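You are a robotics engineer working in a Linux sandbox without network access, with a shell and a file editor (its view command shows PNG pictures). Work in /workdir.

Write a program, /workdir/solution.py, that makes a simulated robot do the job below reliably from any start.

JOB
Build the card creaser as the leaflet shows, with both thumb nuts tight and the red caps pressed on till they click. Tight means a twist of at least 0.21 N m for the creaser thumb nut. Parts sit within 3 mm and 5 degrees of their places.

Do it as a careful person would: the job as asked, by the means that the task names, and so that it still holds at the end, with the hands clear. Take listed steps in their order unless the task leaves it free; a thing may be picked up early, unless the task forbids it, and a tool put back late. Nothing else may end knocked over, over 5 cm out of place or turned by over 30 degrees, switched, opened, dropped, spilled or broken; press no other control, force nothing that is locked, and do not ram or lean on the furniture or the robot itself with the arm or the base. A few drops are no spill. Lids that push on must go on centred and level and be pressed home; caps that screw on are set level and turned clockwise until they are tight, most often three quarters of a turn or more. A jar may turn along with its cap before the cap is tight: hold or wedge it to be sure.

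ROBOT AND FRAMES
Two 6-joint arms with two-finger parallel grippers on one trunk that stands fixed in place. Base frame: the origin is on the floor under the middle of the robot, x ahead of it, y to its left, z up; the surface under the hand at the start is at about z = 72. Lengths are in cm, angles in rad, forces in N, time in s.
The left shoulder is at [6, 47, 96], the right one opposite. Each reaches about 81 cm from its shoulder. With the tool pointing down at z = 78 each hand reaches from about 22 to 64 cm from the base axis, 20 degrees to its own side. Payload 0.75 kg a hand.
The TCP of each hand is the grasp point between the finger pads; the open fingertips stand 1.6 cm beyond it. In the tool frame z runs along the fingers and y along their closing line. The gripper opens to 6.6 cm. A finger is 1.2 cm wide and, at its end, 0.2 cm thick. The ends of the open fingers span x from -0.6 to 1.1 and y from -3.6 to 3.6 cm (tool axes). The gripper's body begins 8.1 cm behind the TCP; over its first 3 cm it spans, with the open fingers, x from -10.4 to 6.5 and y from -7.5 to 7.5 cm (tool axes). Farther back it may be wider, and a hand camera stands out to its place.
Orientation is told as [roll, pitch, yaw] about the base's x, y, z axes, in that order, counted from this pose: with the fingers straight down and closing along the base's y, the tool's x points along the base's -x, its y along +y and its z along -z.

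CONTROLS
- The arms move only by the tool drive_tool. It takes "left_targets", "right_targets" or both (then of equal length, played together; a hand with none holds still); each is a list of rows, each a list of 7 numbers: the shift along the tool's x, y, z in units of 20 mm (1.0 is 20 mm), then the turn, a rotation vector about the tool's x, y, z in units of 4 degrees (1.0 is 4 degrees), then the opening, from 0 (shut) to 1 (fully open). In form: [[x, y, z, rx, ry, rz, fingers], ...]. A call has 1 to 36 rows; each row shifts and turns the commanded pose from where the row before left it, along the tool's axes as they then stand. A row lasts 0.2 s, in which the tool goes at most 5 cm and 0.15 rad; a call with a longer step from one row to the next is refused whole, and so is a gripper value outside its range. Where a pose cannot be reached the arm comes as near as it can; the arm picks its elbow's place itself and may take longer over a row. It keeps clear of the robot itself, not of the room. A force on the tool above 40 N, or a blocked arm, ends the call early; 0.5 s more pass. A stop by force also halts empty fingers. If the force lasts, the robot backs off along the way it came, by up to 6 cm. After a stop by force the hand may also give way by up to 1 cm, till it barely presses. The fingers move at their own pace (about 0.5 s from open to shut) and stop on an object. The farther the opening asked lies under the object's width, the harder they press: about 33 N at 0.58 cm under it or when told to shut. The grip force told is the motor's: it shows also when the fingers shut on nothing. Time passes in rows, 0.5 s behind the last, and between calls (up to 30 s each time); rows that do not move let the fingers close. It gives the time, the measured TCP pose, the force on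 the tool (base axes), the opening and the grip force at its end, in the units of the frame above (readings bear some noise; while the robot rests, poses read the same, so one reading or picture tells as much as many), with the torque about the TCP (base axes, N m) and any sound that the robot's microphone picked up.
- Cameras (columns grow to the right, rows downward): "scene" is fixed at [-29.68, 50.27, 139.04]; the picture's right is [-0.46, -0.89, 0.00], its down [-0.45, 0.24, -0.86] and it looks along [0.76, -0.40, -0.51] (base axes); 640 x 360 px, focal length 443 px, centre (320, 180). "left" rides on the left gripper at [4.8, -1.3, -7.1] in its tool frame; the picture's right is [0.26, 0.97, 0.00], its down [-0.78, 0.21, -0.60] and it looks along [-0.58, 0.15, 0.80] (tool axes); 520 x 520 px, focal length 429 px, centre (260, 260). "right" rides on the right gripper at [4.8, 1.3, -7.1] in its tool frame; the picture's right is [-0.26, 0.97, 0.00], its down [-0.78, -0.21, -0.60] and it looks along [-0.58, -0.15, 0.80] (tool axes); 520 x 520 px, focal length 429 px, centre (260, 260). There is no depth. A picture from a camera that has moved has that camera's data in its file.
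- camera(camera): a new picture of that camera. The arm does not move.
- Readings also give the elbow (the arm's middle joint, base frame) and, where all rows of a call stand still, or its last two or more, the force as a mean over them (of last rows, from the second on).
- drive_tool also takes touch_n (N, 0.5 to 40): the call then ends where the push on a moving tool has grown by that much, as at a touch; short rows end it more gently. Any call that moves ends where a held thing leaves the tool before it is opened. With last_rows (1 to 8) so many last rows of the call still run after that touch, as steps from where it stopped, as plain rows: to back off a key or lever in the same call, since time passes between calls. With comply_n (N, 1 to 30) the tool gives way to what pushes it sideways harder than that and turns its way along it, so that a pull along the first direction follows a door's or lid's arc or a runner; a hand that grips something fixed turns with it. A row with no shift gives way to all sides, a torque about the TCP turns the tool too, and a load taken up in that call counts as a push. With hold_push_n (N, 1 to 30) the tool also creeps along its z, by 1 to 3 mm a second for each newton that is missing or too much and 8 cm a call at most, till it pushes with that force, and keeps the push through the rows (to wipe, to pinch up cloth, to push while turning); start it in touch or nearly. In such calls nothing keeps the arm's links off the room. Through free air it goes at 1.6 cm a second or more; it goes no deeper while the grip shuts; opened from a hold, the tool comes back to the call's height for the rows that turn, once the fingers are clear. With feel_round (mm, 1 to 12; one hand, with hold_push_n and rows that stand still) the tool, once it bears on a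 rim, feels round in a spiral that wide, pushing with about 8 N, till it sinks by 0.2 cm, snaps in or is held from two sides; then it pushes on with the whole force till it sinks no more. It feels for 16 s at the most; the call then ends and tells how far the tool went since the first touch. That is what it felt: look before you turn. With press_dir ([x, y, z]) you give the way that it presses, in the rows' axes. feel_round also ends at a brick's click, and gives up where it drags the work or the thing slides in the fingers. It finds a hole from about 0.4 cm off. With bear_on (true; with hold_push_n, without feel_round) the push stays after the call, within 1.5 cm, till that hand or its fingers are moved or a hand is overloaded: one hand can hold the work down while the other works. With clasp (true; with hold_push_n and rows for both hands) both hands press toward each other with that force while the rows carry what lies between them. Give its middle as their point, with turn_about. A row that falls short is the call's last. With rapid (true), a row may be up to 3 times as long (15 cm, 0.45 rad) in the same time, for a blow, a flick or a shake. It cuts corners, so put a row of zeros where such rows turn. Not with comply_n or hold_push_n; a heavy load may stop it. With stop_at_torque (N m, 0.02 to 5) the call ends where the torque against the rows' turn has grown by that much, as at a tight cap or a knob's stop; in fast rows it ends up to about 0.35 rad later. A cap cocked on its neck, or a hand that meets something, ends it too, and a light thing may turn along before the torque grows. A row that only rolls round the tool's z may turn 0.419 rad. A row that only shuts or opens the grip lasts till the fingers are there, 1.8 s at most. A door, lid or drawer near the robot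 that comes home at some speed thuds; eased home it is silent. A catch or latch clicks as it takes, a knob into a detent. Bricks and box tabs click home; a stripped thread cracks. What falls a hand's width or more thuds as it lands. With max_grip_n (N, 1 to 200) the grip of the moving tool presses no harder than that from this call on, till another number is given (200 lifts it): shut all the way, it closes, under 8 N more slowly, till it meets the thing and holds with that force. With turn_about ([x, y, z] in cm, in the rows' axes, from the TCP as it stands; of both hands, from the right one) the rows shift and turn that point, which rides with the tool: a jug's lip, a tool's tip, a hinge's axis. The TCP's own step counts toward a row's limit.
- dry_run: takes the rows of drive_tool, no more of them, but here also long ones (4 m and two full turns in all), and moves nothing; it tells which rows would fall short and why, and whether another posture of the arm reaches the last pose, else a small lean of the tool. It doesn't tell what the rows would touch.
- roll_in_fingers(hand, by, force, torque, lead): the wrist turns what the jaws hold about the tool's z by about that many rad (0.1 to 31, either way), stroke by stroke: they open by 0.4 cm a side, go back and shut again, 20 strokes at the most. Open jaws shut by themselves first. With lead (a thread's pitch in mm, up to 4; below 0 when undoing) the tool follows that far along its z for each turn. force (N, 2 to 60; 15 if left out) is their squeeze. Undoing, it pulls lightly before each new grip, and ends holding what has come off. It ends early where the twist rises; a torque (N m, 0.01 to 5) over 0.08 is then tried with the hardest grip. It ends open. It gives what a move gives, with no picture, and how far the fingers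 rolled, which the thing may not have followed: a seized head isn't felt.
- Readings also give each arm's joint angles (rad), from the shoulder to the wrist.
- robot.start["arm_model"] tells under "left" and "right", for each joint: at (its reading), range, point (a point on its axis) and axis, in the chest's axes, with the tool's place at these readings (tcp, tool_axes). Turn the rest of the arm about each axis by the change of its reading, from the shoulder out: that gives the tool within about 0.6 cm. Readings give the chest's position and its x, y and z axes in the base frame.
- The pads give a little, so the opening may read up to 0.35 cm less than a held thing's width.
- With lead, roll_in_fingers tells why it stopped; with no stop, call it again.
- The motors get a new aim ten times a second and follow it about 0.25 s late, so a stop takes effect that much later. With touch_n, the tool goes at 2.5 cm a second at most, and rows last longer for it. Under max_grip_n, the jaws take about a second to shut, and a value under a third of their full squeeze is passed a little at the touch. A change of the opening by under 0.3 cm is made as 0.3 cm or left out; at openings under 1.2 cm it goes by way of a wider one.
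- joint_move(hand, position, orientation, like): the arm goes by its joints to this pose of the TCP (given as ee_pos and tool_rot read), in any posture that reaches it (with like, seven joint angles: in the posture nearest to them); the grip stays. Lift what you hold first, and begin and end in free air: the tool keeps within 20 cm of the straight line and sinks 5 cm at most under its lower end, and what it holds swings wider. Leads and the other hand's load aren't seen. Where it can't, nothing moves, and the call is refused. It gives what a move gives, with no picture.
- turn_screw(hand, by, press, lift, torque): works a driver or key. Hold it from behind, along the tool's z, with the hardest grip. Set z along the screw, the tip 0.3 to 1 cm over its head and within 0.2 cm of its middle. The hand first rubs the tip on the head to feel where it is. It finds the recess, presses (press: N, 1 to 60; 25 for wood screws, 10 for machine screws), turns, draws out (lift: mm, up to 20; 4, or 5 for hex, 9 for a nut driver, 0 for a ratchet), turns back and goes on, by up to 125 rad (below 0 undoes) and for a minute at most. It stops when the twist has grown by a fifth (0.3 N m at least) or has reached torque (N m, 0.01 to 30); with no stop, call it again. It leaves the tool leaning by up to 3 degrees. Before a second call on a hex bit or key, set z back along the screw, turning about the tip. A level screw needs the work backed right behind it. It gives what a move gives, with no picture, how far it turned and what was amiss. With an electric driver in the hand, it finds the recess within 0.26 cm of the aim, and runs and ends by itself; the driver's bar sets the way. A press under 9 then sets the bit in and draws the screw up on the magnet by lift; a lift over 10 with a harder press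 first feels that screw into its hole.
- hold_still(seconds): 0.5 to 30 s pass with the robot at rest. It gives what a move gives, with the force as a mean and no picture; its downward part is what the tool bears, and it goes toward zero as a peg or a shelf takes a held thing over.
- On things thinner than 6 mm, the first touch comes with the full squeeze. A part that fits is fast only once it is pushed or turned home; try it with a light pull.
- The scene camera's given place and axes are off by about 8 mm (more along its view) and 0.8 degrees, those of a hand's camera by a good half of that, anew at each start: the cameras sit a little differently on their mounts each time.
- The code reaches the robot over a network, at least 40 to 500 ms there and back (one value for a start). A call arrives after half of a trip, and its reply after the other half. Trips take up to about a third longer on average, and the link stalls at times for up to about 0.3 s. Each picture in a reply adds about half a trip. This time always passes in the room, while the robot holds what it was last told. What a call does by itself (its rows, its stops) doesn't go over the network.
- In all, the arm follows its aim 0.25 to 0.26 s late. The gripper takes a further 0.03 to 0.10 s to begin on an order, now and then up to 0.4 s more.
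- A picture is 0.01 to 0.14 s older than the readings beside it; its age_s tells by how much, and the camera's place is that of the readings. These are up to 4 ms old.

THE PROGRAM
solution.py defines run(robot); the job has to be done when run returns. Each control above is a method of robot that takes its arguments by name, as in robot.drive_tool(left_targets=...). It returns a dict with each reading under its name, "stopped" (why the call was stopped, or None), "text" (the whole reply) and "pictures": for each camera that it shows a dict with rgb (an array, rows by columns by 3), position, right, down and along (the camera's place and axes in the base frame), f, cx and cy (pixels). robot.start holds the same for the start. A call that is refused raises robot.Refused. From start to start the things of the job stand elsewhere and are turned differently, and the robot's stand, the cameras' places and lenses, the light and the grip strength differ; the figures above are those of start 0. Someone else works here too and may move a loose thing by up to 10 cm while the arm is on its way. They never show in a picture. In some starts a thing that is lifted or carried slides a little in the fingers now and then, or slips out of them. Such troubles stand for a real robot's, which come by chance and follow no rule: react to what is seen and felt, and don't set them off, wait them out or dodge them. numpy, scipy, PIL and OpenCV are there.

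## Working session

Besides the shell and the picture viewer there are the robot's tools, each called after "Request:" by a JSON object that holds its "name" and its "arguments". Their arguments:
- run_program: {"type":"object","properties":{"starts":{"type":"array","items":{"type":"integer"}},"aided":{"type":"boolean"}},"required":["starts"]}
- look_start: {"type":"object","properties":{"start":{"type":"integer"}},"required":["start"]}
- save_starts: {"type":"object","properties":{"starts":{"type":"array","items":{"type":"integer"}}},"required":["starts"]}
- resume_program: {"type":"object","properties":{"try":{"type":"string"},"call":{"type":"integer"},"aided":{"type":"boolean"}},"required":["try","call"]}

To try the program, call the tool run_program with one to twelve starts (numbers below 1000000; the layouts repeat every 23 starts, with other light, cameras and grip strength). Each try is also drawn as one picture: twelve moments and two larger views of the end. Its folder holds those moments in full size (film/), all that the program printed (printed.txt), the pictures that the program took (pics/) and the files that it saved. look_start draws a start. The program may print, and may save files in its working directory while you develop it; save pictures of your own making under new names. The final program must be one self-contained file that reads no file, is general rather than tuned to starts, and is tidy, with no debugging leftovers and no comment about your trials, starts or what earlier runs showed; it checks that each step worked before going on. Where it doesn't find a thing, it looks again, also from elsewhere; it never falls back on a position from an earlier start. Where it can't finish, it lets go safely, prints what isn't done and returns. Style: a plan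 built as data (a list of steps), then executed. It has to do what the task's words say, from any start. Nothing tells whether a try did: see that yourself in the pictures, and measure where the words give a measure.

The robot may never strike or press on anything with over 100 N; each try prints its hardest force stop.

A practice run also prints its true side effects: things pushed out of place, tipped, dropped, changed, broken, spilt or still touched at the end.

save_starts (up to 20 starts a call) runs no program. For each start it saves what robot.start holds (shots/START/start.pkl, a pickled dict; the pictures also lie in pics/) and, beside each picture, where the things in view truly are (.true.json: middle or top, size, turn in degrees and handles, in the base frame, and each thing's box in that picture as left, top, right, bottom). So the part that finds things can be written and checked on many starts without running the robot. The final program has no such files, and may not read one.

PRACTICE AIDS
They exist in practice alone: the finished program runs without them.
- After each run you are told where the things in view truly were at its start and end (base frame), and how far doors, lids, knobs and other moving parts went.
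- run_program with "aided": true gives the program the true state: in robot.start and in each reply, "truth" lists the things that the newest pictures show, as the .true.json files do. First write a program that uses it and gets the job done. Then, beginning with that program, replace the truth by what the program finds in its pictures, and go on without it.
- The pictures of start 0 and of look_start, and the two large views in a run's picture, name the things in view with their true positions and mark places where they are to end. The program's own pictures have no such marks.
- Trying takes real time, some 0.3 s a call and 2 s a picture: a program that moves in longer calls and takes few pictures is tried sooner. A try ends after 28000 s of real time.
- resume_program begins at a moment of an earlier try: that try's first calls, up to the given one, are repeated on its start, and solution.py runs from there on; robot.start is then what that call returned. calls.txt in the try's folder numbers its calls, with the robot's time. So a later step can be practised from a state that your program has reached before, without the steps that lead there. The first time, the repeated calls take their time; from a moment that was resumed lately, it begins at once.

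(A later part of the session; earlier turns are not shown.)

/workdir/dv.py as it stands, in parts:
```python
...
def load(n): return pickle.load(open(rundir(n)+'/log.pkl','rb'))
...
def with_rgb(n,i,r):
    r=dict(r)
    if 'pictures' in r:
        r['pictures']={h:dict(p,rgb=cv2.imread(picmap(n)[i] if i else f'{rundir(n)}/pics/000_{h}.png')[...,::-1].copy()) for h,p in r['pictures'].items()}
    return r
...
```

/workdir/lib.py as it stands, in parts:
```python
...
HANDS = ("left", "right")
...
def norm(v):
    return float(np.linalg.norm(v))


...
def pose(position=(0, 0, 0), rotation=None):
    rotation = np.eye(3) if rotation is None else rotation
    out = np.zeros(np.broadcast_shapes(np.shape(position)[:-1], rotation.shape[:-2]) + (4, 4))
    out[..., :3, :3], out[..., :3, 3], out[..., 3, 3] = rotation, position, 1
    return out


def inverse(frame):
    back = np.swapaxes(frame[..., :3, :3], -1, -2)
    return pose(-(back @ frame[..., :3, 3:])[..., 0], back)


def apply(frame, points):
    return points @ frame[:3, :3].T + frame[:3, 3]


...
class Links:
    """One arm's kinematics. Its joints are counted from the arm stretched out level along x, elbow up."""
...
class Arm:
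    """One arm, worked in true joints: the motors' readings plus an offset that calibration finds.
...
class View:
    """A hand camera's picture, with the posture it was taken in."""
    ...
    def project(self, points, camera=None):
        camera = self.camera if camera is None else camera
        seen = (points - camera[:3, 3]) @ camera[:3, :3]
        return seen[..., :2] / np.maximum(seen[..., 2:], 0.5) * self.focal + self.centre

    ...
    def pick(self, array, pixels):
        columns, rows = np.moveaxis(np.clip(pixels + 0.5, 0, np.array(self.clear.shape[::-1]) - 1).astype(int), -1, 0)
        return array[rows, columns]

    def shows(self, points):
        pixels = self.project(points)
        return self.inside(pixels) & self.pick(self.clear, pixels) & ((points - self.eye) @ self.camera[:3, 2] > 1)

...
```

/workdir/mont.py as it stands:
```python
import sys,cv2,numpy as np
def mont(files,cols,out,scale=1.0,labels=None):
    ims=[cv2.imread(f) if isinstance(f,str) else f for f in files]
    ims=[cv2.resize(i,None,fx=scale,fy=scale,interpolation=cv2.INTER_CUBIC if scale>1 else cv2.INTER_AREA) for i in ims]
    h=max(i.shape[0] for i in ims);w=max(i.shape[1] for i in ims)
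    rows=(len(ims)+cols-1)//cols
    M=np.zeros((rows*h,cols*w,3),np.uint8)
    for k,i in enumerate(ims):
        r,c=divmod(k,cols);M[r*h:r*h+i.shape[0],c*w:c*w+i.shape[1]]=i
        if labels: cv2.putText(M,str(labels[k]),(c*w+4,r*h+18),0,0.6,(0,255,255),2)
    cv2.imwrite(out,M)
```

Request:
{"name": "run_program", "arguments": {"starts": [12,13,14,15,16,17,18,19,20,21,22], "aided": true}}

```text
start 12: the program ran to its end; ended at 177 s after 81 calls; force stops 0; side effects: none; picture: runs/017_start12/film.png
truly, at the start (base frame, cm): steel axle middle [46.0, -21.5, 79.0], turned -90.0 degrees; steel axle middle [46.0, -27.5, 79.0], turned -90.0 degrees; creasing wheel middle [22.6, 5.4, 73.9], turned 76.0 degrees; spacer ring middle [52.4, 22.3, 73.9], turned -89.0 degrees; creasing wheel middle [22.8, 22.6, 73.9], turned -72.0 degrees; spacer ring middle [44.0, 10.6, 73.9], turned -103.0 degrees; creasing wheel middle [32.6, 11.0, 73.9], turned 94.0 degrees; spacer ring middle [40.6, 32.8, 73.9], turned 85.0 degrees; creasing wheel middle [23.6, 32.7, 73.9], turned 143.0 degrees; spacer ring middle [51.9, -1.4, 73.9], turned 104.0 degrees; creasing wheel middle [53.1, 15.1, 73.7], turned -66.0 degrees; spacer ring middle [53.3, 30.3, 73.4], turned -127.0 degrees; post sleeve middle [25.4, -23.8, 76.8], turned 80.0 degrees; post sleeve middle [28.6, -37.3, 76.8], turned 65.0 degrees; bridge plate middle [46.5, -4.0, 73.7], turned -90.0 degrees; feed guide middle [46.0, -34.0, 77.8], turned -90.0 degrees
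truly, at the end (base frame, cm): steel axle middle [46.0, -21.5, 79.0], turned -90.0 degrees; steel axle middle [46.0, -27.5, 79.0], turned -90.0 degrees; creasing wheel middle [22.6, 5.4, 73.9], turned 76.0 degrees; spacer ring middle [52.4, 22.3, 73.9], turned -89.0 degrees; creasing wheel middle [22.8, 22.6, 73.9], turned -72.0 degrees; spacer ring middle [44.0, 10.6, 73.9], turned -103.0 degrees; creasing wheel middle [32.6, 11.0, 73.9], turned 94.0 degrees; spacer ring middle [40.6, 32.8, 73.9], turned 85.0 degrees; creasing wheel middle [23.6, 32.7, 73.9], turned 143.0 degrees; spacer ring middle [51.9, -1.4, 73.9], turned 104.0 degrees; creasing wheel middle [53.1, 15.1, 73.7], turned -66.0 degrees; spacer ring middle [53.3, 30.3, 73.4], turned -127.0 degrees; post sleeve middle [25.4, -23.8, 76.8], turned 80.0 degrees; post sleeve middle [28.6, -37.3, 76.8], turned 65.0 degrees; bridge plate middle [46.5, -4.0, 73.7], turned -90.0 degrees; feed guide middle [46.0, -34.0, 77.8], turned -90.0 degrees
17 0.53 [35.226 -2.88   0.003]

start 13: the program ran to its end; ended at 181 s after 83 calls; force stops 0; side effects: none; picture: runs/017_start13/film.png
truly, at the start (base frame, cm): steel axle middle [56.0, -31.5, 79.0], turned -90.0 degrees; steel axle middle [56.0, -37.5, 79.0], turned -90.0 degrees; creasing wheel middle [38.7, 21.3, 73.9], turned 90.0 degrees; spacer ring middle [62.1, 11.5, 73.9], turned 92.0 degrees; creasing wheel middle [38.0, 11.5, 73.9], turned -90.0 degrees; spacer ring middle [42.2, 2.3, 73.9], turned -144.0 degrees; creasing wheel middle [56.2, 0.4, 73.9], turned 63.0 degrees; spacer ring middle [47.1, 17.5, 73.9], turned -33.0 degrees; creasing wheel middle [48.5, 24.2, 73.9], turned -162.0 degrees; spacer ring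 middle [50.5, 10.8, 73.9], turned -110.0 degrees; creasing wheel middle [32.8, -12.2, 73.9], turned 21.0 degrees; spacer ring middle [63.7, 20.7, 73.3], turned -179.0 degrees; post sleeve middle [55.6, -50.7, 76.8], turned 170.0 degrees; post sleeve middle [34.4, -21.1, 76.8], turned 66.0 degrees; bridge plate middle [62.4, -16.4, 73.7], turned 141.0 degrees; feed guide middle [56.0, -44.0, 77.8], turned -90.0 degrees
truly, at the end (base frame, cm): steel axle middle [56.0, -31.5, 79.0], turned -90.0 degrees; steel axle middle [56.0, -37.5, 79.0], turned -90.0 degrees; creasing wheel middle [38.7, 21.3, 73.9], turned 90.0 degrees; spacer ring middle [62.1, 11.5, 73.9], turned 92.0 degrees; creasing wheel middle [38.0, 11.5, 73.9], turned -90.0 degrees; spacer ring middle [42.2, 2.3, 73.9], turned -144.0 degrees; creasing wheel middle [56.2, 0.4, 73.9], turned 63.0 degrees; spacer ring middle [47.1, 17.5, 73.9], turned -33.0 degrees; creasing wheel middle [48.5, 24.2, 73.9], turned -162.0 degrees; spacer ring middle [50.5, 10.8, 73.9], turned -110.0 degrees; creasing wheel middle [32.8, -12.2, 73.9], turned 21.0 degrees; spacer ring middle [63.7, 20.7, 73.3], turned -179.0 degrees; post sleeve middle [55.6, -50.7, 76.8], turned 170.0 degrees; post sleeve middle [34.4, -21.1, 76.8], turned 66.0 degrees; bridge plate middle [62.4, -16.4, 73.7], turned 141.0 degrees; feed guide middle [56.0, -44.0, 77.8], turned -90.0 degrees
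17 0.83 [ 45.023 -13.071  -0.003]

start 14: the program ran to its end; ended at 158 s after 81 calls; force stops 0; side effects: none; picture: runs/017_start14/film.png
truly, at the start (base frame, cm): steel axle middle [46.0, -21.5, 79.0], turned -90.0 degrees; steel axle middle [46.0, -27.5, 79.0], turned -90.0 degrees; creasing wheel middle [28.0, 30.0, 73.9], turned -90.0 degrees; creasing wheel middle [23.5, 8.0, 73.9], turned -13.0 degrees; spacer ring middle [42.2, 30.5, 73.9], turned -178.0 degrees; creasing wheel middle [32.5, 13.7, 73.9], turned -150.0 degrees; spacer ring middle [53.4, 12.3, 73.4], turned 90.0 degrees; creasing wheel middle [36.5, 30.0, 73.9], turned -90.0 degrees; spacer ring middle [45.6, 14.6, 73.9], turned -70.0 degrees; creasing wheel middle [51.4, 21.2, 73.9], turned 23.0 degrees; spacer ring middle [44.3, 19.5, 73.9], turned 19.0 degrees; post sleeve middle [33.3, -37.6, 76.8], turned -78.0 degrees; post sleeve middle [23.7, 1.3, 76.8], turned -166.0 degrees; bridge plate middle [47.1, -0.2, 73.7], turned -102.0 degrees; feed guide middle [46.0, -34.0, 77.8], turned -90.0 degrees; creaser thumb nut middle [36.8, -15.9, 74.0], turned 14.0 degrees
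truly, at the end (base frame, cm): steel axle middle [46.0, -21.5, 79.0], turned -90.0 degrees; steel axle middle [46.0, -27.5, 79.0], turned -90.0 degrees; creasing wheel middle [28.0, 30.0, 73.9], turned -90.0 degrees; spacer ring middle [50.8, 28.4, 73.9], turned 152.0 degrees; creasing wheel middle [23.5, 8.0, 73.9], turned -13.0 degrees; spacer ring middle [42.2, 30.5, 73.9], turned -178.0 degrees; creasing wheel middle [32.5, 13.7, 73.9], turned -150.0 degrees; spacer ring middle [53.4, 12.3, 73.4], turned 90.0 degrees; creasing wheel middle [36.5, 30.0, 73.9], turned -90.0 degrees; spacer ring middle [45.6, 14.6, 73.9], turned -70.0 degrees; creasing wheel middle [51.4, 21.2, 73.9], turned 23.0 degrees; spacer ring middle [44.3, 19.5, 73.9], turned 19.0 degrees; post sleeve middle [33.3, -37.6, 76.8], turned -78.0 degrees; post sleeve middle [23.7, 1.3, 76.8], turned -166.0 degrees; bridge plate middle [47.1, -0.2, 73.7], turned -102.0 degrees; feed guide middle [46.0, -34.0, 77.8], turned -90.0 degrees
17 0.92 [36.055 -3.194 -0.002]

start 15: the program ran to its end; ended at 175 s after 84 calls; force stops 0; side effects: none; picture: runs/017_start15/film.png
truly, at the start (base frame, cm): steel axle middle [56.0, -31.5, 79.0], turned -90.0 degrees; steel axle middle [56.0, -37.5, 79.0], turned -90.0 degrees; creasing wheel middle [38.0, 20.0, 73.9], turned -90.0 degrees; spacer ring middle [60.4, 17.0, 73.9], turned 114.0 degrees; creasing wheel middle [33.3, 11.0, 73.9], turned 170.0 degrees; spacer ring middle [41.0, 25.9, 73.4], turned -10.0 degrees; creasing wheel middle [46.3, 3.6, 73.9], turned -29.0 degrees; spacer ring middle [59.1, 7.7, 73.9], turned -148.0 degrees; creasing wheel middle [46.5, 20.0, 73.9], turned -90.0 degrees; spacer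 ring middle [58.9, 1.9, 73.9], turned 52.0 degrees; creasing wheel middle [50.2, 11.9, 73.9], turned -85.0 degrees; spacer ring middle [31.7, 0.9, 73.4], turned -82.0 degrees; post sleeve middle [45.9, -38.1, 76.8], turned 46.0 degrees; post sleeve middle [44.7, -49.3, 76.8], turned -13.0 degrees; bridge plate middle [56.5, -14.0, 73.7], turned -90.0 degrees; feed guide middle [56.0, -44.0, 77.8], turned -90.0 degrees
truly, at the end (base frame, cm): steel axle middle [56.0, -31.5, 79.0], turned -90.0 degrees; steel axle middle [56.0, -37.5, 79.0], turned -90.0 degrees; creasing wheel middle [38.0, 20.0, 73.9], turned -90.0 degrees; spacer ring middle [60.4, 17.0, 73.9], turned 114.0 degrees; creasing wheel middle [33.3, 11.0, 73.9], turned 170.0 degrees; spacer ring middle [41.0, 25.9, 73.4], turned -10.0 degrees; creasing wheel middle [46.3, 3.6, 73.9], turned -29.0 degrees; spacer ring middle [59.1, 7.7, 73.9], turned -148.0 degrees; creasing wheel middle [46.5, 20.0, 73.9], turned -90.0 degrees; spacer ring middle [58.9, 1.9, 73.9], turned 52.0 degrees; creasing wheel middle [50.2, 11.9, 73.9], turned -85.0 degrees; spacer ring middle [31.7, 0.9, 73.4], turned -82.0 degrees; post sleeve middle [45.9, -38.1, 76.8], turned 46.0 degrees; post sleeve middle [44.7, -49.3, 76.8], turned -13.0 degrees; bridge plate middle [56.5, -14.0, 73.7], turned -90.0 degrees; feed guide middle [56.0, -44.0, 77.8], turned -90.0 degrees
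17 0.41 [ 45.143 -13.772  -0.017]

start 16: the program ran to its end; ended at 172 s after 87 calls; force stops 0; side effects: none; picture: runs/017_start16/film.png
truly, at the start (base frame, cm): steel axle middle [46.0, -6.5, 79.0], turned -90.0 degrees; steel axle middle [46.0, -12.5, 79.0], turned -90.0 degrees; creasing wheel middle [34.3, 45.0, 73.9], turned -77.0 degrees; spacer ring middle [37.6, 29.3, 73.9], turned -139.0 degrees; creasing wheel middle [43.8, 25.6, 73.9], turned -173.0 degrees; spacer ring middle [26.6, 30.7, 73.9], turned 165.0 degrees; creasing wheel middle [51.6, 36.6, 73.9], turned 124.0 degrees; spacer ring middle [24.3, 45.7, 73.9], turned -72.0 degrees; creasing wheel middle [51.5, 27.8, 73.9], turned 24.0 degrees; spacer ring middle [21.8, 11.8, 73.4], turned 19.0 degrees; creasing wheel middle [25.4, 37.2, 73.9], turned -87.0 degrees; spacer ring middle [25.3, 50.8, 73.4], turned 143.0 degrees; post sleeve middle [25.3, -0.7, 76.8], turned -179.0 degrees; post sleeve middle [37.8, -31.2, 73.1], turned -1.0 degrees; bridge plate middle [51.1, 13.1, 73.7], turned 173.0 degrees; feed guide middle [46.0, -19.0, 77.8], turned -90.0 degrees
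truly, at the end (base frame, cm): steel axle middle [46.0, -6.5, 79.0], turned -90.0 degrees; steel axle middle [46.0, -12.5, 79.0], turned -90.0 degrees; creasing wheel middle [34.3, 45.0, 73.9], turned -77.0 degrees; spacer ring middle [37.6, 29.3, 73.9], turned -139.0 degrees; creasing wheel middle [43.8, 25.6, 73.9], turned -173.0 degrees; spacer ring middle [26.6, 30.7, 73.9], turned 165.0 degrees; creasing wheel middle [51.6, 36.6, 73.9], turned 124.0 degrees; spacer ring middle [24.3, 45.7, 73.9], turned -72.0 degrees; creasing wheel middle [51.5, 27.8, 73.9], turned 24.0 degrees; spacer ring middle [21.8, 11.8, 73.4], turned 19.0 degrees; creasing wheel middle [25.4, 37.2, 73.9], turned -87.0 degrees; spacer ring middle [25.3, 50.8, 73.4], turned 143.0 degrees; post sleeve middle [25.3, -0.7, 76.8], turned -179.0 degrees; post sleeve middle [37.8, -31.2, 73.1], turned -1.0 degrees; bridge plate middle [51.1, 13.1, 73.7], turned 173.0 degrees; feed guide middle [46.0, -19.0, 77.8], turned -90.0 degrees
17 0.64 [35.71  11.961 -0.011]

start 17: the program ran to its end; ended at 187 s after 82 calls; force stops 0; side effects: none; picture: runs/017_start17/film.png
truly, at the start (base frame, cm): steel axle middle [51.0, -31.5, 79.0], turned -90.0 degrees; steel axle middle [51.0, -37.5, 79.0], turned -90.0 degrees; creasing wheel middle [31.8, 21.3, 73.9], turned 131.0 degrees; spacer ring middle [36.2, 3.9, 73.9], turned -123.0 degrees; creasing wheel middle [28.1, -4.7, 73.9], turned -134.0 degrees; spacer ring middle [41.1, 23.3, 73.9], turned 81.0 degrees; creasing wheel middle [32.7, 11.2, 73.9], turned -61.0 degrees; spacer ring middle [26.6, 3.0, 73.4], turned 176.0 degrees; creasing wheel middle [58.0, 15.7, 73.7], turned -118.0 degrees; spacer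 ring middle [29.9, -17.9, 73.9], turned -66.0 degrees; creasing wheel middle [51.0, 3.9, 73.9], turned -104.0 degrees; spacer ring middle [58.7, 3.6, 73.3], turned -94.0 degrees; post sleeve middle [27.7, -35.7, 76.8], turned -122.0 degrees; post sleeve middle [44.9, -50.1, 76.8], turned -61.0 degrees; bridge plate middle [57.3, -16.8, 73.7], turned -129.0 degrees; feed guide middle [51.0, -44.0, 77.8], turned -90.0 degrees
truly, at the end (base frame, cm): steel axle middle [51.0, -31.5, 79.0], turned -90.0 degrees; steel axle middle [51.0, -37.5, 79.0], turned -90.0 degrees; creasing wheel middle [31.8, 21.3, 73.9], turned 131.0 degrees; spacer ring middle [36.2, 3.9, 73.9], turned -123.0 degrees; creasing wheel middle [28.1, -4.7, 73.9], turned -134.0 degrees; spacer ring middle [41.1, 23.3, 73.9], turned 81.0 degrees; creasing wheel middle [32.7, 11.2, 73.9], turned -61.0 degrees; spacer ring middle [26.6, 3.0, 73.4], turned 176.0 degrees; creasing wheel middle [58.0, 15.7, 73.7], turned -118.0 degrees; spacer ring middle [29.9, -17.9, 73.9], turned -66.0 degrees; creasing wheel middle [51.0, 3.9, 73.9], turned -104.0 degrees; spacer ring middle [58.7, 3.6, 73.3], turned -94.0 degrees; post sleeve middle [27.7, -35.7, 76.8], turned -122.0 degrees; post sleeve middle [44.9, -50.1, 76.8], turned -61.0 degrees; bridge plate middle [57.3, -16.8, 73.7], turned -129.0 degrees; feed guide middle [51.0, -44.0, 77.8], turned -90.0 degrees
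17 0.51 [ 39.676 -12.74   -0.002]

start 18: the program ran to its end; ended at 174 s after 81 calls; force stops 0; side effects: none; picture: runs/017_start18/film.png
truly, at the start (base frame, cm): steel axle middle [46.0, -16.5, 79.0], turned -90.0 degrees; steel axle middle [46.0, -22.5, 79.0], turned -90.0 degrees; creasing wheel middle [23.8, 38.4, 73.9], turned -146.0 degrees; spacer ring middle [53.3, 22.7, 73.4], turned 102.0 degrees; creasing wheel middle [24.7, 27.2, 73.9], turned -77.0 degrees; spacer ring middle [45.9, 34.4, 73.9], turned -169.0 degrees; creasing wheel middle [25.4, 18.6, 73.9], turned -159.0 degrees; spacer ring middle [52.3, 33.7, 73.9], turned 43.0 degrees; creasing wheel middle [38.3, 35.6, 73.9], turned 35.0 degrees; spacer ring middle [53.8, 17.6, 73.4], turned -63.0 degrees; creasing wheel middle [38.1, 19.0, 73.9], turned 153.0 degrees; spacer ring middle [21.7, 5.3, 73.4], turned 22.0 degrees; post sleeve middle [46.1, -6.1, 76.8], turned -77.0 degrees; post sleeve middle [47.5, -11.0, 76.8], turned -1.0 degrees; bridge plate middle [52.7, 4.3, 73.7], turned 158.0 degrees; feed guide middle [46.0, -29.0, 77.8], turned -90.0 degrees
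truly, at the end (base frame, cm): steel axle middle [46.0, -16.5, 79.0], turned -90.0 degrees; steel axle middle [46.0, -22.5, 79.0], turned -90.0 degrees; creasing wheel middle [23.8, 38.4, 73.9], turned -146.0 degrees; spacer ring middle [53.3, 22.7, 73.4], turned 102.0 degrees; creasing wheel middle [24.7, 27.2, 73.9], turned -77.0 degrees; spacer ring middle [45.9, 34.4, 73.9], turned -169.0 degrees; creasing wheel middle [25.4, 18.6, 73.9], turned -159.0 degrees; spacer ring middle [52.3, 33.7, 73.9], turned 43.0 degrees; creasing wheel middle [38.3, 35.6, 73.9], turned 35.0 degrees; spacer ring middle [53.8, 17.6, 73.4], turned -63.0 degrees; creasing wheel middle [38.1, 19.0, 73.9], turned 153.0 degrees; spacer ring middle [21.7, 5.3, 73.4], turned 22.0 degrees; post sleeve middle [46.1, -6.1, 76.8], turned -77.0 degrees; post sleeve middle [47.5, -11.0, 76.8], turned -1.0 degrees; bridge plate middle [52.7, 4.3, 73.7], turned 158.0 degrees; feed guide middle [46.0, -29.0, 77.8], turned -90.0 degrees
17 0.95 [36.166  2.026  0.001]

start 19: the program ran to its end; ended at 164 s after 81 calls; force stops 0; side effects: none; picture: runs/017_start19/film.png
truly, at the start (base frame, cm): steel axle middle [51.0, -26.5, 79.0], turned -90.0 degrees; steel axle middle [51.0, -32.5, 79.0], turned -90.0 degrees; creasing wheel middle [29.7, 28.9, 73.9], turned 144.0 degrees; spacer ring middle [55.9, 8.4, 73.9], turned -79.0 degrees; creasing wheel middle [33.0, 16.5, 73.9], turned -90.0 degrees; spacer ring middle [50.3, 6.5, 73.9], turned -176.0 degrees; creasing wheel middle [35.4, 9.0, 73.9], turned 51.0 degrees; spacer ring middle [58.4, 0.5, 73.4], turned 79.0 degrees; creasing wheel middle [44.0, 27.3, 73.9], turned 56.0 degrees; spacer ring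 middle [58.5, 21.0, 73.4], turned -96.0 degrees; creasing wheel middle [41.5, 16.5, 73.9], turned -90.0 degrees; spacer ring middle [25.8, 6.5, 73.4], turned 90.0 degrees; post sleeve middle [56.8, -12.3, 76.8], turned 135.0 degrees; post sleeve middle [28.0, -11.9, 76.8], turned 127.0 degrees; bridge plate middle [51.5, -9.0, 73.7], turned -90.0 degrees; feed guide middle [51.0, -39.0, 77.8], turned -90.0 degrees
truly, at the end (base frame, cm): steel axle middle [51.0, -26.5, 79.0], turned -90.0 degrees; steel axle middle [51.0, -32.5, 79.0], turned -90.0 degrees; creasing wheel middle [29.7, 28.9, 73.9], turned 144.0 degrees; spacer ring middle [55.9, 8.4, 73.9], turned -79.0 degrees; creasing wheel middle [33.0, 16.5, 73.9], turned -90.0 degrees; spacer ring middle [50.3, 6.5, 73.9], turned -176.0 degrees; creasing wheel middle [35.4, 9.0, 73.9], turned 51.0 degrees; spacer ring middle [58.4, 0.5, 73.4], turned 79.0 degrees; creasing wheel middle [44.0, 27.3, 73.9], turned 56.0 degrees; spacer ring middle [58.5, 21.0, 73.4], turned -96.0 degrees; creasing wheel middle [41.5, 16.5, 73.9], turned -90.0 degrees; spacer ring middle [25.8, 6.5, 73.4], turned 90.0 degrees; post sleeve middle [56.8, -12.3, 76.8], turned 135.0 degrees; post sleeve middle [28.0, -11.9, 76.8], turned 127.0 degrees; bridge plate middle [51.5, -9.0, 73.7], turned -90.0 degrees; feed guide middle [51.0, -39.0, 77.8], turned -90.0 degrees
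17 1.18 [40.268 -7.994  0.005]

start 20: the program ran to its end; ended at 173 s after 82 calls; force stops 0; side effects: none; picture: runs/017_start20/film.png
truly, at the start (base frame, cm): steel axle middle [56.0, -21.5, 79.0], turned -90.0 degrees; steel axle middle [56.0, -27.5, 79.0], turned -90.0 degrees; creasing wheel middle [33.9, 33.1, 73.9], turned 42.0 degrees; spacer ring middle [42.3, 11.5, 73.9], turned -128.0 degrees; creasing wheel middle [36.8, 24.3, 73.9], turned -65.0 degrees; spacer ring middle [59.5, 23.0, 73.9], turned -79.0 degrees; creasing wheel middle [35.1, 12.9, 73.9], turned 93.0 degrees; spacer ring middle [51.4, 16.4, 73.9], turned -90.0 degrees; creasing wheel middle [44.0, 33.1, 73.9], turned -159.0 degrees; spacer ring middle [60.9, 1.2, 73.9], turned -2.0 degrees; creasing wheel middle [60.8, 29.7, 73.9], turned -82.0 degrees; spacer ring middle [46.2, 22.6, 73.9], turned 119.0 degrees; post sleeve middle [60.7, -44.8, 73.1], turned -7.0 degrees; post sleeve middle [61.8, -29.4, 76.8], turned -3.0 degrees; bridge plate middle [63.0, -9.0, 73.6], turned -9.0 degrees; feed guide middle [56.0, -34.0, 77.8], turned -90.0 degrees
truly, at the end (base frame, cm): steel axle middle [56.0, -21.5, 79.0], turned -90.0 degrees; steel axle middle [56.0, -27.5, 79.0], turned -90.0 degrees; creasing wheel middle [33.9, 33.1, 73.9], turned 42.0 degrees; spacer ring middle [42.3, 11.5, 73.9], turned -128.0 degrees; creasing wheel middle [36.8, 24.3, 73.9], turned -65.0 degrees; spacer ring middle [59.5, 23.0, 73.9], turned -79.0 degrees; creasing wheel middle [35.1, 12.9, 73.9], turned 93.0 degrees; spacer ring middle [51.4, 16.4, 73.9], turned -90.0 degrees; creasing wheel middle [44.0, 33.1, 73.9], turned -159.0 degrees; spacer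 ring middle [60.9, 1.2, 73.9], turned -2.0 degrees; creasing wheel middle [60.8, 29.7, 73.9], turned -82.0 degrees; spacer ring middle [46.2, 22.6, 73.9], turned 119.0 degrees; post sleeve middle [60.7, -44.8, 73.1], turned -7.0 degrees; post sleeve middle [61.8, -29.4, 76.8], turned -3.0 degrees; bridge plate middle [63.0, -9.0, 73.6], turned -9.0 degrees; feed guide middle [56.0, -34.0, 77.8], turned -90.0 degrees
17 0.72 [45.751 -3.061 -0.01 ]

start 21: the program ran to its end; ended at 154 s after 81 calls; force stops 0; side effects: none; picture: runs/017_start21/film.png
truly, at the start (base frame, cm): steel axle middle [51.0, -21.5, 79.0], turned -90.0 degrees; steel axle middle [51.0, -27.5, 79.0], turned -90.0 degrees; creasing wheel middle [33.6, 32.5, 73.9], turned 145.0 degrees; spacer ring middle [39.2, 11.5, 73.9], turned 131.0 degrees; creasing wheel middle [33.0, 21.5, 73.9], turned -90.0 degrees; spacer ring middle [44.6, 11.4, 73.9], turned -178.0 degrees; creasing wheel middle [43.5, 32.4, 73.9], turned 89.0 degrees; spacer ring middle [48.8, 4.8, 73.9], turned 73.0 degrees; creasing wheel middle [56.4, 22.2, 73.9], turned -2.0 degrees; spacer ring middle [48.7, 18.8, 73.9], turned -98.0 degrees; creasing wheel middle [43.3, 24.6, 73.9], turned 170.0 degrees; spacer ring middle [48.0, -0.3, 73.9], turned 10.0 degrees; post sleeve middle [56.1, 9.1, 76.8], turned 2.0 degrees; post sleeve middle [62.0, -36.7, 73.1], turned 96.0 degrees; bridge plate middle [57.2, -7.7, 73.7], turned -105.0 degrees; feed guide middle [51.0, -34.0, 77.8], turned -90.0 degrees
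truly, at the end (base frame, cm): steel axle middle [51.0, -21.5, 79.0], turned -90.0 degrees; steel axle middle [51.0, -27.5, 79.0], turned -90.0 degrees; creasing wheel middle [33.6, 32.5, 73.9], turned 145.0 degrees; spacer ring middle [39.2, 11.5, 73.9], turned 131.0 degrees; creasing wheel middle [33.0, 21.5, 73.9], turned -90.0 degrees; spacer ring middle [44.6, 11.4, 73.9], turned -178.0 degrees; creasing wheel middle [43.5, 32.4, 73.9], turned 89.0 degrees; spacer ring middle [48.8, 4.8, 73.9], turned 73.0 degrees; creasing wheel middle [56.4, 22.2, 73.9], turned -2.0 degrees; spacer ring middle [48.7, 18.8, 73.9], turned -98.0 degrees; creasing wheel middle [43.3, 24.6, 73.9], turned 170.0 degrees; spacer ring middle [48.0, -0.3, 73.9], turned 10.0 degrees; post sleeve middle [56.1, 9.1, 76.8], turned 2.0 degrees; post sleeve middle [62.0, -36.7, 73.1], turned 96.0 degrees; bridge plate middle [57.2, -7.7, 73.7], turned -105.0 degrees; feed guide middle [51.0, -34.0, 77.8], turned -90.0 degrees
17 0.61 [40.342 -2.92   0.005]

start 22: the program ran to its end; ended at 167 s after 81 calls; force stops 0; side effects: none; picture: runs/017_start22/film.png
truly, at the start (base frame, cm): steel axle middle [51.0, -16.5, 79.0], turned -90.0 degrees; steel axle middle [51.0, -22.5, 79.0], turned -90.0 degrees; creasing wheel middle [29.7, 36.8, 73.9], turned 139.0 degrees; spacer ring middle [43.1, 40.8, 73.4], turned 16.0 degrees; creasing wheel middle [28.5, 26.4, 73.9], turned 165.0 degrees; spacer ring middle [56.2, 31.8, 73.9], turned -44.0 degrees; creasing wheel middle [58.1, 9.1, 73.7], turned -157.0 degrees; spacer ring middle [41.3, 28.4, 73.9], turned -122.0 degrees; creasing wheel middle [47.7, 27.4, 73.9], turned -91.0 degrees; spacer ring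 middle [55.7, 19.8, 73.9], turned 102.0 degrees; creasing wheel middle [28.5, 12.5, 73.9], turned 94.0 degrees; spacer ring middle [26.6, 4.5, 73.4], turned -129.0 degrees; post sleeve middle [44.8, -17.6, 76.8], turned -106.0 degrees; post sleeve middle [56.9, -4.3, 76.8], turned 19.0 degrees; bridge plate middle [51.5, 1.0, 73.7], turned -90.0 degrees; feed guide middle [51.0, -29.0, 77.8], turned -90.0 degrees
truly, at the end (base frame, cm): steel axle middle [51.0, -16.5, 79.0], turned -90.0 degrees; steel axle middle [51.0, -22.5, 79.0], turned -90.0 degrees; creasing wheel middle [29.7, 36.8, 73.9], turned 139.0 degrees; spacer ring middle [43.1, 40.8, 73.4], turned 16.0 degrees; creasing wheel middle [28.5, 26.4, 73.9], turned 165.0 degrees; spacer ring middle [56.2, 31.8, 73.9], turned -44.0 degrees; creasing wheel middle [58.1, 9.1, 73.7], turned -157.0 degrees; spacer ring middle [41.3, 28.4, 73.9], turned -122.0 degrees; creasing wheel middle [47.7, 27.4, 73.9], turned -91.0 degrees; spacer ring middle [55.7, 19.8, 73.9], turned 102.0 degrees; spacer ring middle [26.6, 4.5, 73.4], turned -129.0 degrees; post sleeve middle [44.8, -17.6, 76.8], turned -106.0 degrees; post sleeve middle [56.9, -4.3, 76.8], turned 19.0 degrees; bridge plate middle [51.5, 1.0, 73.7], turned -90.0 degrees; feed guide middle [51.0, -29.0, 77.8], turned -90.0 degrees; creaser thumb nut middle [28.8, -23.3, 74.0], turned 164.0 degrees
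17 0.77 [40.383  2.433  0.021]
```

View /workdir/v/a.png

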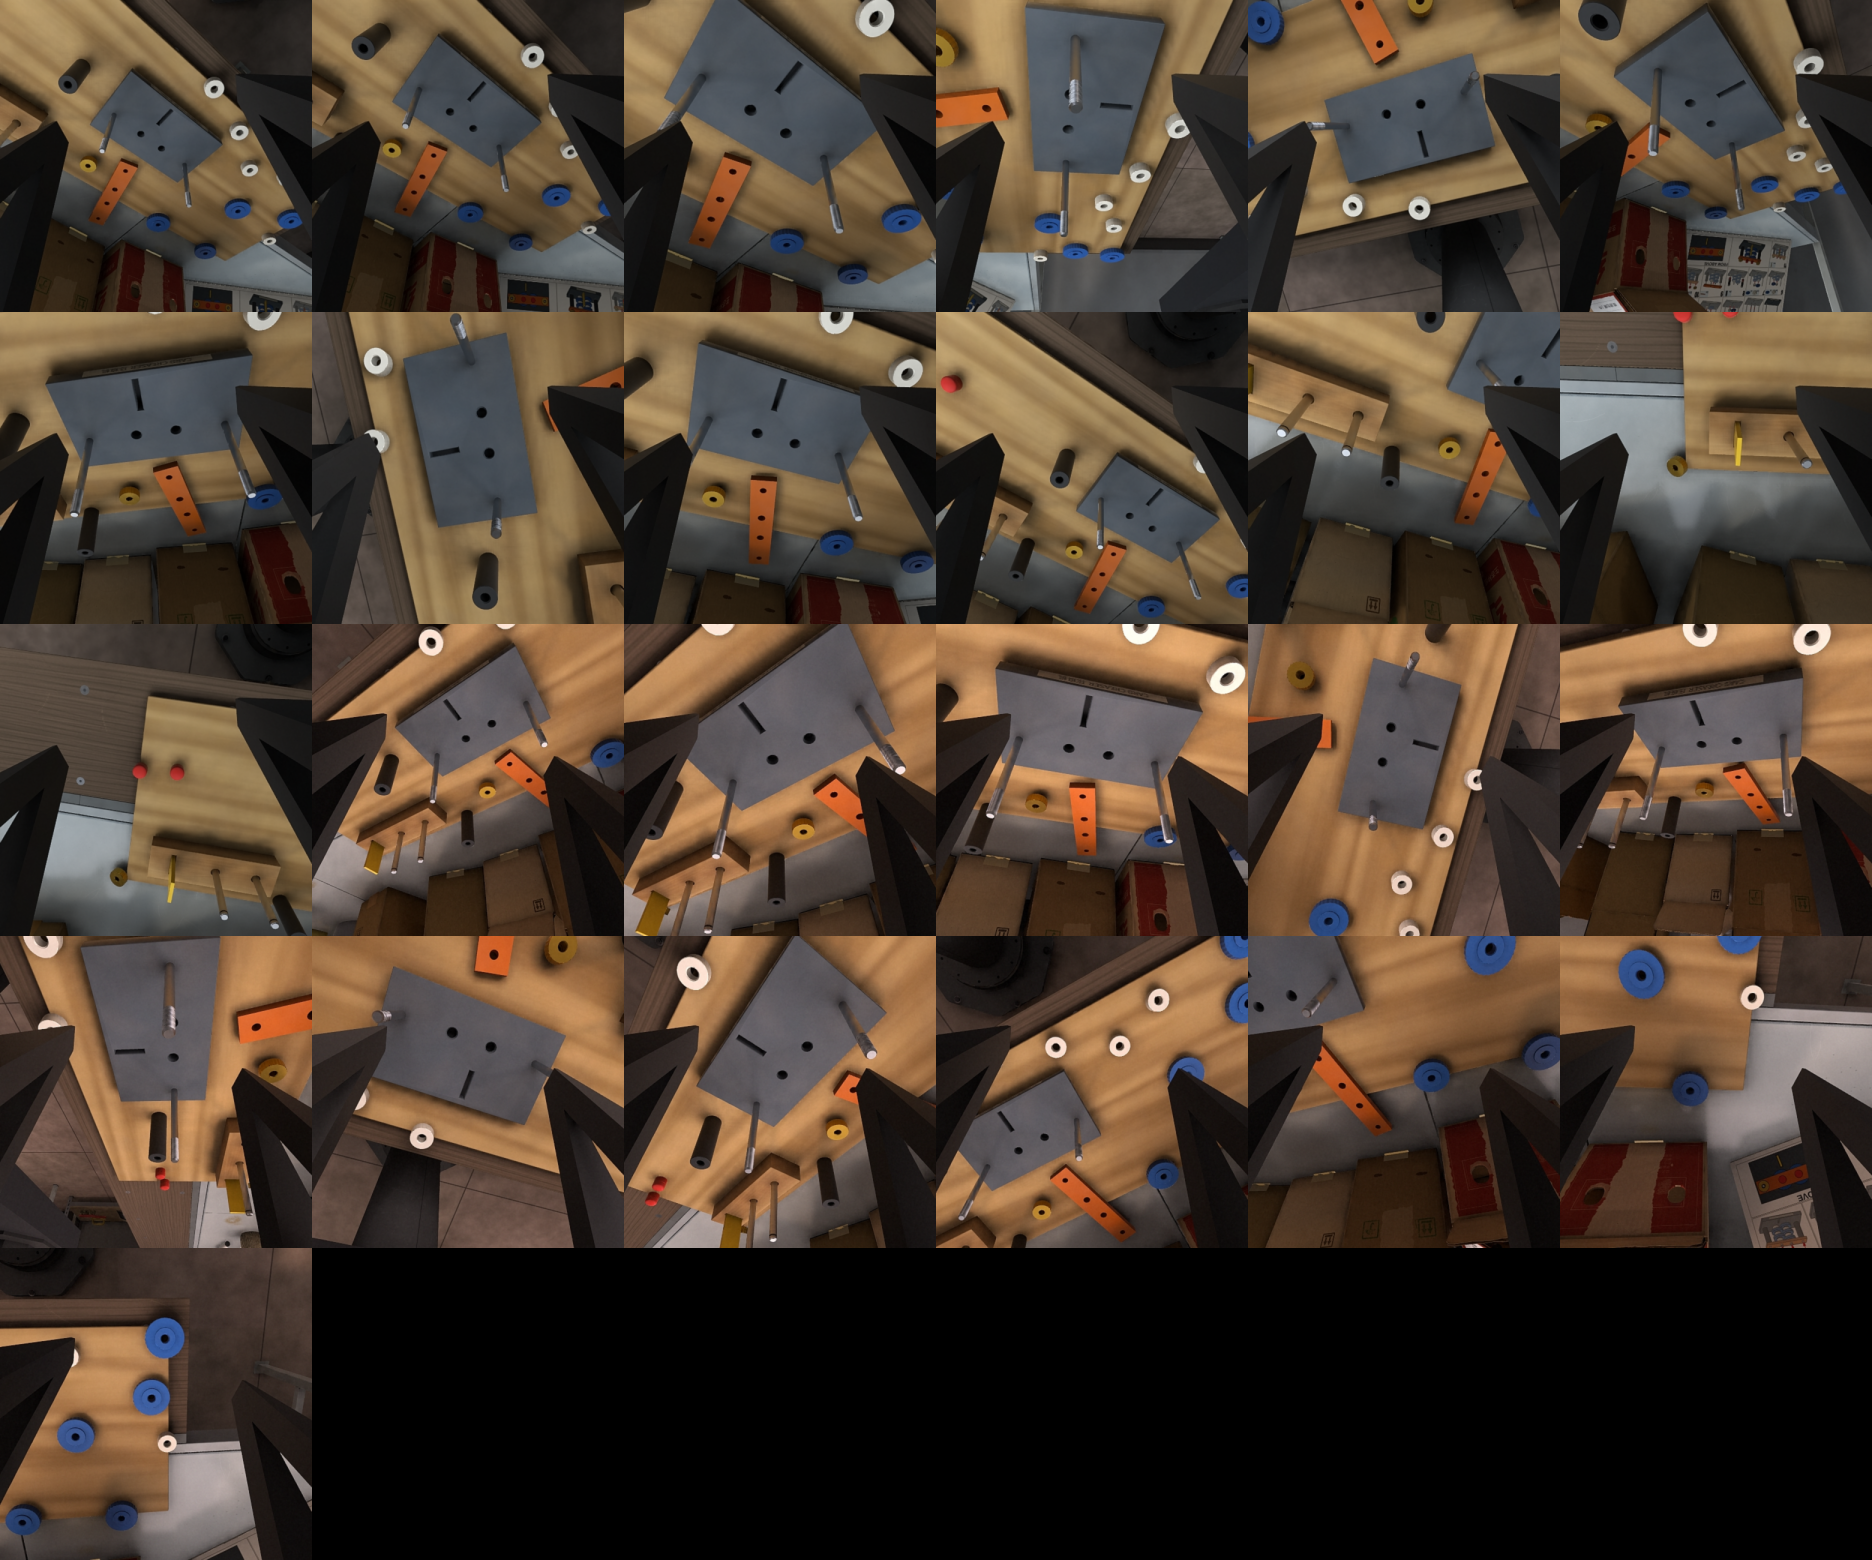

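```bash
cd /workdir; cat > sv.py <<'E'
from lib import *
from dv import *
import lib
RUNS=[f'016_start{k}' for k in range(12)]+[f'017_start{k}' for k in range(12,23)]
def arms_of(run):
    L,N=load(run);cal=[n for n in N if n[1]=='cal'][0];st=L[0][2];arms={}
    for h in HANDS:
        a=Arm.__new__(Arm);a.hand=h;a.links=Links(st['arm_model'][h],st['chest position']);a.offset,a.mount,a.given_mount=cal[3][h];a.gap=6.59;arms[h]=a
    return cal[2],arms,L
def views_of(run):
    base,arms,L=arms_of(run);V=[]
    for i,(k,a,r) in enumerate(L):
        if k=='camera' and i>4:
            h=a['camera'];v=View(with_rgb(run,i,r)['pictures'][h],arms[h]);v.truth=r.get('truth');V.append(v)
    return base,V
E
python3 - <<'E'
from sv import *
L,N=load(RUNS[4]);names={}
for l in L:
    for t in l[2].get('truth') or []: names.setdefault(t['name'],t)
for t in names.values(): print(t)
E
```

```text
{'name': 'steel axle', 'centre': [46.0, -16.5, 79.0], 'size': [1.0, 1.0, 10.5], 'yaw': -90.0, 'tilt': 0, 'foot_top_z': [73.8, 84.3]}
{'name': 'creasing wheel', 'centre': [23.4, 35.6, 73.9], 'size': [5.2, 5.2, 1.4], 'yaw': 120.0, 'tilt': 0, 'foot_top_z': [73.2, 74.6]}
{'name': 'spacer ring', 'centre': [47.7, 14.1, 73.9], 'size': [2.8, 2.8, 1.4], 'yaw': -143.0, 'tilt': 0, 'foot_top_z': [73.2, 74.6]}
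{'name': 'post sleeve', 'centre': [23.7, 3.8, 76.8], 'size': [2.4, 2.4, 7.1], 'yaw': 53.0, 'tilt': 0, 'foot_top_z': [73.2, 80.3]}
{'name': 'bridge plate', 'centre': [46.5, 1.0, 73.7], 'size': [18.4, 3.4, 1.0], 'yaw': -90.0, 'tilt': 0, 'foot_top_z': [73.2, 74.2]}
{'name': 'feed guide', 'centre': [46.0, -29.0, 77.8], 'size': [0.5, 3.2, 8.0], 'yaw': -90.0, 'tilt': 0, 'foot_top_z': [73.8, 81.8]}
```

```bash
cd /workdir; cat > t18.py <<'E'
from sv import *
import pickle
T={}
for run in RUNS:
    L,N=load(run);items=[]
    for l in L:
        for t in l[2].get('truth') or []:
            if not any(u['name']==t['name'] and norm(np.subtract(u['centre'],t['centre']))<0.8 for u in items): items.append(t)
    T[run]=items
    from collections import Counter
    print(run,dict(Counter(t['name'].split()[-1] for t in items)),[(t['name'].split()[-1],t['tilt']) for t in items if t['tilt']>3])
    for t in items:
        if t['name'].split()[-1] not in('axle','wheel','ring','sleeve','plate','guide'): print('    ',t)
pickle.dump(T,open('truth.pkl','wb'))
E
python3 t18.py | cut -c1-220
```

```text
016_start0 {'axle': 2, 'wheel': 5, 'ring': 5, 'sleeve': 2, 'plate': 1, 'guide': 1} [('ring', 41), ('plate', 22)]
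016_start1 {'axle': 2, 'wheel': 5, 'ring': 5, 'sleeve': 2, 'plate': 1, 'guide': 1} [('ring', 45), ('wheel', 30), ('sleeve', 90)]
016_start2 {'axle': 2, 'wheel': 5, 'ring': 5, 'sleeve': 2, 'plate': 1, 'guide': 1, 'nut': 1} [('wheel', 25), ('ring', 90)]
     {'name': 'creaser thumb nut', 'centre': [38.1, -26.7, 74.0], 'size': [3.0, 3.0, 1.6], 'yaw': -88.0, 'tilt': 0, 'foot_top_z': [73.2, 74.8]}
016_start3 {'axle': 2, 'wheel': 5, 'ring': 5, 'sleeve': 2, 'plate': 1, 'guide': 1, 'nut': 1} []
     {'name': 'creaser thumb nut', 'centre': [57.1, -3.3, 74.0], 'size': [3.0, 3.0, 1.6], 'yaw': -177.0, 'tilt': 0, 'foot_top_z': [73.2, 74.8]}
016_start4 {'axle': 2, 'wheel': 5, 'ring': 5, 'sleeve': 2, 'plate': 1, 'guide': 1} [('ring', 39), ('wheel', 23)]
016_start5 {'axle': 2, 'wheel': 5, 'ring': 5, 'sleeve': 2, 'plate': 1, 'guide': 1, 'nut': 1} [('ring', 38), ('nut', 49)]
     {'name': 'creaser thumb nut', 'centre': [36.5, -24.0, 73.3], 'size': [3.0, 3.0, 1.6], 'yaw': -25.0, 'tilt': 49, 'foot_top_z': [71.4, 75.2]}
016_start6 {'axle': 2, 'wheel': 5, 'ring': 5, 'sleeve': 2, 'plate': 1, 'guide': 1} [('wheel', 28), ('wheel', 26)]
016_start7 {'axle': 2, 'wheel': 5, 'ring': 5, 'sleeve': 2, 'plate': 1, 'guide': 1} [('ring', 40)]
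016_start8 {'axle': 2, 'wheel': 5, 'ring': 5, 'sleeve': 2, 'plate': 1, 'guide': 1, 'nut': 2} [('ring', 90), ('ring', 90), ('sleeve', 90), ('plate', 7)]
     {'name': 'creaser thumb nut', 'centre': [53.0, -40.1, 74.0], 'size': [3.0, 3.0, 1.6], 'yaw': 3.0, 'tilt': 0, 'foot_top_z': [73.2, 74.8]}
     {'name': 'creaser thumb nut', 'centre': [67.3, -28.5, 74.0], 'size': [3.0, 3.0, 1.6], 'yaw': 100.0, 'tilt': 0, 'foot_top_z': [73.2, 74.8]}
016_start9 {'axle': 2, 'wheel': 5, 'ring': 5, 'sleeve': 2, 'plate': 1, 'guide': 1} [('sleeve', 90)]
016_start10 {'axle': 2, 'wheel': 5, 'ring': 5, 'sleeve': 2, 'plate': 1, 'guide': 1, 'nut': 1} [('wheel', 23), ('plate', 11)]
     {'name': 'creaser thumb nut', 'centre': [57.2, -15.5, 74.0], 'size': [3.0, 3.0, 1.6], 'yaw': 168.0, 'tilt': 0, 'foot_top_z': [73.2, 74.8]}
016_start11 {'axle': 2, 'wheel': 5, 'ring': 5, 'sleeve': 2, 'plate': 1, 'guide': 1, 'nut': 2} [('ring', 90), ('sleeve', 90), ('nut', 90)]
     {'name': 'creaser thumb nut', 'centre': [43.4, -54.0, 74.0], 'size': [3.0, 3.0, 1.6], 'yaw': 58.0, 'tilt': 0, 'foot_top_z': [73.2, 74.8]}
     {'name': 'creaser thumb nut', 'centre': [25.9, -15.4, 73.4], 'size': [3.0, 3.0, 1.6], 'yaw': 93.0, 'tilt': 90, 'foot_top_z': [71.3, 75.6]}
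017_start12 {'axle': 2, 'wheel': 5, 'ring': 5, 'sleeve': 2, 'plate': 1, 'guide': 1, 'nut': 1} [('wheel', 29), ('ring', 42)]
     {'name': 'creaser thumb nut', 'centre': [24.4, -3.4, 74.0], 'size': [3.0, 3.0, 1.6], 'yaw': -166.0, 'tilt': 0, 'foot_top_z': [73.2, 74.8]}
017_start13 {'axle': 2, 'wheel': 5, 'ring': 5, 'sleeve': 2, 'plate': 1, 'guide': 1, 'nut': 1} [('ring', 31)]
     {'name': 'creaser thumb nut', 'centre': [34.3, -48.1, 74.0], 'size': [3.0, 3.0, 1.6], 'yaw': 116.0, 'tilt': 0, 'foot_top_z': [73.2, 74.8]}
017_start14 {'axle': 2, 'wheel': 5, 'ring': 5, 'sleeve': 2, 'plate': 1, 'guide': 1, 'nut': 2} [('ring', 37)]
     {'name': 'creaser thumb nut', 'centre': [36.8, -15.9, 74.0], 'size': [3.0, 3.0, 1.6], 'yaw': 14.0, 'tilt': 0, 'foot_top_z': [73.2, 74.8]}
     {'name': 'creaser thumb nut', 'centre': [35.4, -23.1, 74.0], 'size': [3.0, 3.0, 1.6], 'yaw': 47.0, 'tilt': 0, 'foot_top_z': [73.2, 74.8]}
017_start15 {'axle': 2, 'wheel': 5, 'ring': 5, 'sleeve': 2, 'plate': 1, 'guide': 1, 'nut': 1} [('ring', 38), ('ring', 40)]
     {'name': 'creaser thumb nut', 'centre': [33.9, -40.2, 74.0], 'size': [3.0, 3.0, 1.6], 'yaw': -4.0, 'tilt': 0, 'foot_top_z': [73.2, 74.8]}
017_start16 {'axle': 2, 'wheel': 5, 'ring': 5, 'sleeve': 2, 'plate': 1, 'guide': 1} [('ring', 44), ('ring', 41), ('sleeve', 90)]
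017_start17 {'axle': 2, 'wheel': 5, 'ring': 5, 'sleeve': 2, 'plate': 1, 'guide': 1, 'nut': 1} [('ring', 38), ('wheel', 30), ('ring', 31)]
     {'name': 'creaser thumb nut', 'centre': [44.1, -35.2, 74.0], 'size': [3.0, 3.0, 1.6], 'yaw': 170.0, 'tilt': 0, 'foot_top_z': [73.2, 74.8]}
017_start18 {'axle': 2, 'wheel': 5, 'ring': 5, 'sleeve': 2, 'plate': 1, 'guide': 1} [('ring', 41), ('ring', 90), ('ring', 43), ('plate', 7)]
017_start19 {'axle': 2, 'wheel': 5, 'ring': 5, 'sleeve': 2, 'plate': 1, 'guide': 1} [('ring', 39), ('ring', 35), ('ring', 90)]
017_start20 {'axle': 2, 'wheel': 5, 'ring': 5, 'sleeve': 2, 'plate': 1, 'guide': 1} [('sleeve', 90), ('plate', 7)]
017_start21 {'axle': 2, 'wheel': 5, 'ring': 5, 'sleeve': 2, 'plate': 1, 'guide': 1} [('sleeve', 90)]
017_start22 {'axle': 2, 'wheel': 5, 'ring': 5, 'sleeve': 2, 'plate': 1, 'guide': 1, 'nut': 1} [('ring', 39), ('wheel', 28), ('ring', 38)]
     {'name': 'creaser thumb nut', 'centre': [28.8, -23.3, 74.0], 'size': [3.0, 3.0, 1.6], 'yaw': 164.0, 'tilt': 0, 'foot_top_z': [73.2, 74.8]}
```

```bash
cd /workdir; cat > t19.py <<'E'
from sv import *
import pickle
T=pickle.load(open('truth.pkl','rb'))
out={}
for run in RUNS:
    base,V=views_of(run)
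    ax=[t for t in T[run] if 'axle' in t['name']][0]['centre']
    W=base@inverse(pose((ax[0]-10.6,ax[1]+18.55,74.8)))
    g=apply(base,np.array(list(itertools.product(np.arange(-12,16,1.),np.arange(-37,37,1.),[-1.6]))))
    gb=apply(base,np.array(list(itertools.product(np.arange(-6,3,1.),np.arange(-8,8,1.),[0]))))
    s=''
    for h in HANDS:
        vs=[v for v in V if v.arm.hand==h]
        b=np.median(np.vstack([v.pick(v.image,v.project(g))[v.shows(g)] for v in vs]),0)
        p=np.median(np.vstack([v.pick(v.image,v.project(gb))[v.shows(gb)] for v in vs]),0)
        s+=f' {h[0]} board {b.round()} plate/board {(p/b).round(2)}'
    print(run,s)
E
python3 t19.py
```

```text
016_start0  l board [135. 115.  95.] plate/board [0.68 0.89 1.2 ] r board [116. 102.  84.] plate/board [0.67 0.88 1.19]
016_start1  l board [108.  89.  75.] plate/board [0.66 0.89 1.18] r board [100.  83.  70.] plate/board [0.64 0.88 1.17]
016_start2  l board [158. 126.  99.] plate/board [0.64 0.86 1.18] r board [114.  90.  71.] plate/board [0.64 0.87 1.2 ]
016_start3  l board [145. 102.  77.] plate/board [0.65 0.88 1.23] r board [115.  91.  72.] plate/board [0.64 0.88 1.22]
016_start4  l board [110.  91.  74.] plate/board [0.71 0.94 1.27] r board [111.  82.  63.] plate/board [0.64 0.87 1.19]
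016_start5  l board [130. 103.  76.] plate/board [0.67 0.9  1.24] r board [132. 102.  75.] plate/board [0.63 0.87 1.21]
016_start6  l board [97. 86. 72.] plate/board [0.69 0.91 1.22] r board [99. 87. 73.] plate/board [0.64 0.86 1.15]
016_start7  l board [135. 106.  82.] plate/board [0.67 0.9  1.18] r board [130. 100.  78.] plate/board [0.66 0.89 1.2 ]
016_start8  l board [119. 103.  89.] plate/board [0.67 0.88 1.19] r board [118.  99.  87.] plate/board [0.66 0.9  1.19]
016_start9  l board [98. 83. 76.] plate/board [0.71 0.92 1.18] r board [101.  88.  79.] plate/board [0.68 0.9  1.16]
016_start10  l board [104.  92.  78.] plate/board [0.66 0.86 1.15] r board [104.  86.  69.] plate/board [0.66 0.88 1.2 ]
016_start11  l board [108.  87.  69.] plate/board [0.64 0.86 1.16] r board [101.  78.  61.] plate/board [0.6  0.84 1.14]
017_start12  l board [111.  86.  66.] plate/board [0.71 0.94 1.25] r board [118.  94.  73.] plate/board [0.69 0.92 1.24]
017_start13  l board [102.  84.  68.] plate/board [0.67 0.9  1.22] r board [102.  88.  74.] plate/board [0.65 0.88 1.21]
017_start14  l board [150. 116.  86.] plate/board [0.65 0.87 1.21] r board [172. 134. 100.] plate/board [0.66 0.89 1.21]
017_start15  l board [110.  87.  66.] plate/board [0.65 0.88 1.19] r board [98. 80. 64.] plate/board [0.62 0.86 1.17]
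017_start16  l board [138. 110.  88.] plate/board [0.67 0.91 1.2 ] r board [135. 107.  79.] plate/board [0.62 0.84 1.17]
017_start17  l board [112.  95.  75.] plate/board [0.66 0.88 1.19] r board [107.  85.  66.] plate/board [0.63 0.84 1.15]
017_start18  l board [115.  96.  83.] plate/board [0.66 0.88 1.18] r board [113.  90.  75.] plate/board [0.62 0.86 1.16]
017_start19  l board [99. 82. 67.] plate/board [0.64 0.85 1.14] r board [99. 81. 68.] plate/board [0.65 0.88 1.18]
017_start20  l board [155. 122.  92.] plate/board [0.68 0.89 1.22] r board [143. 119.  93.] plate/board [0.68 0.89 1.22]
017_start21  l board [101.  84.  69.] plate/board [0.67 0.89 1.17] r board [99. 82. 67.] plate/board [0.65 0.87 1.18]
017_start22  l board [151. 113.  88.] plate/board [0.61 0.84 1.15] r board [137. 115.  96.] plate/board [0.6  0.84 1.16]
```

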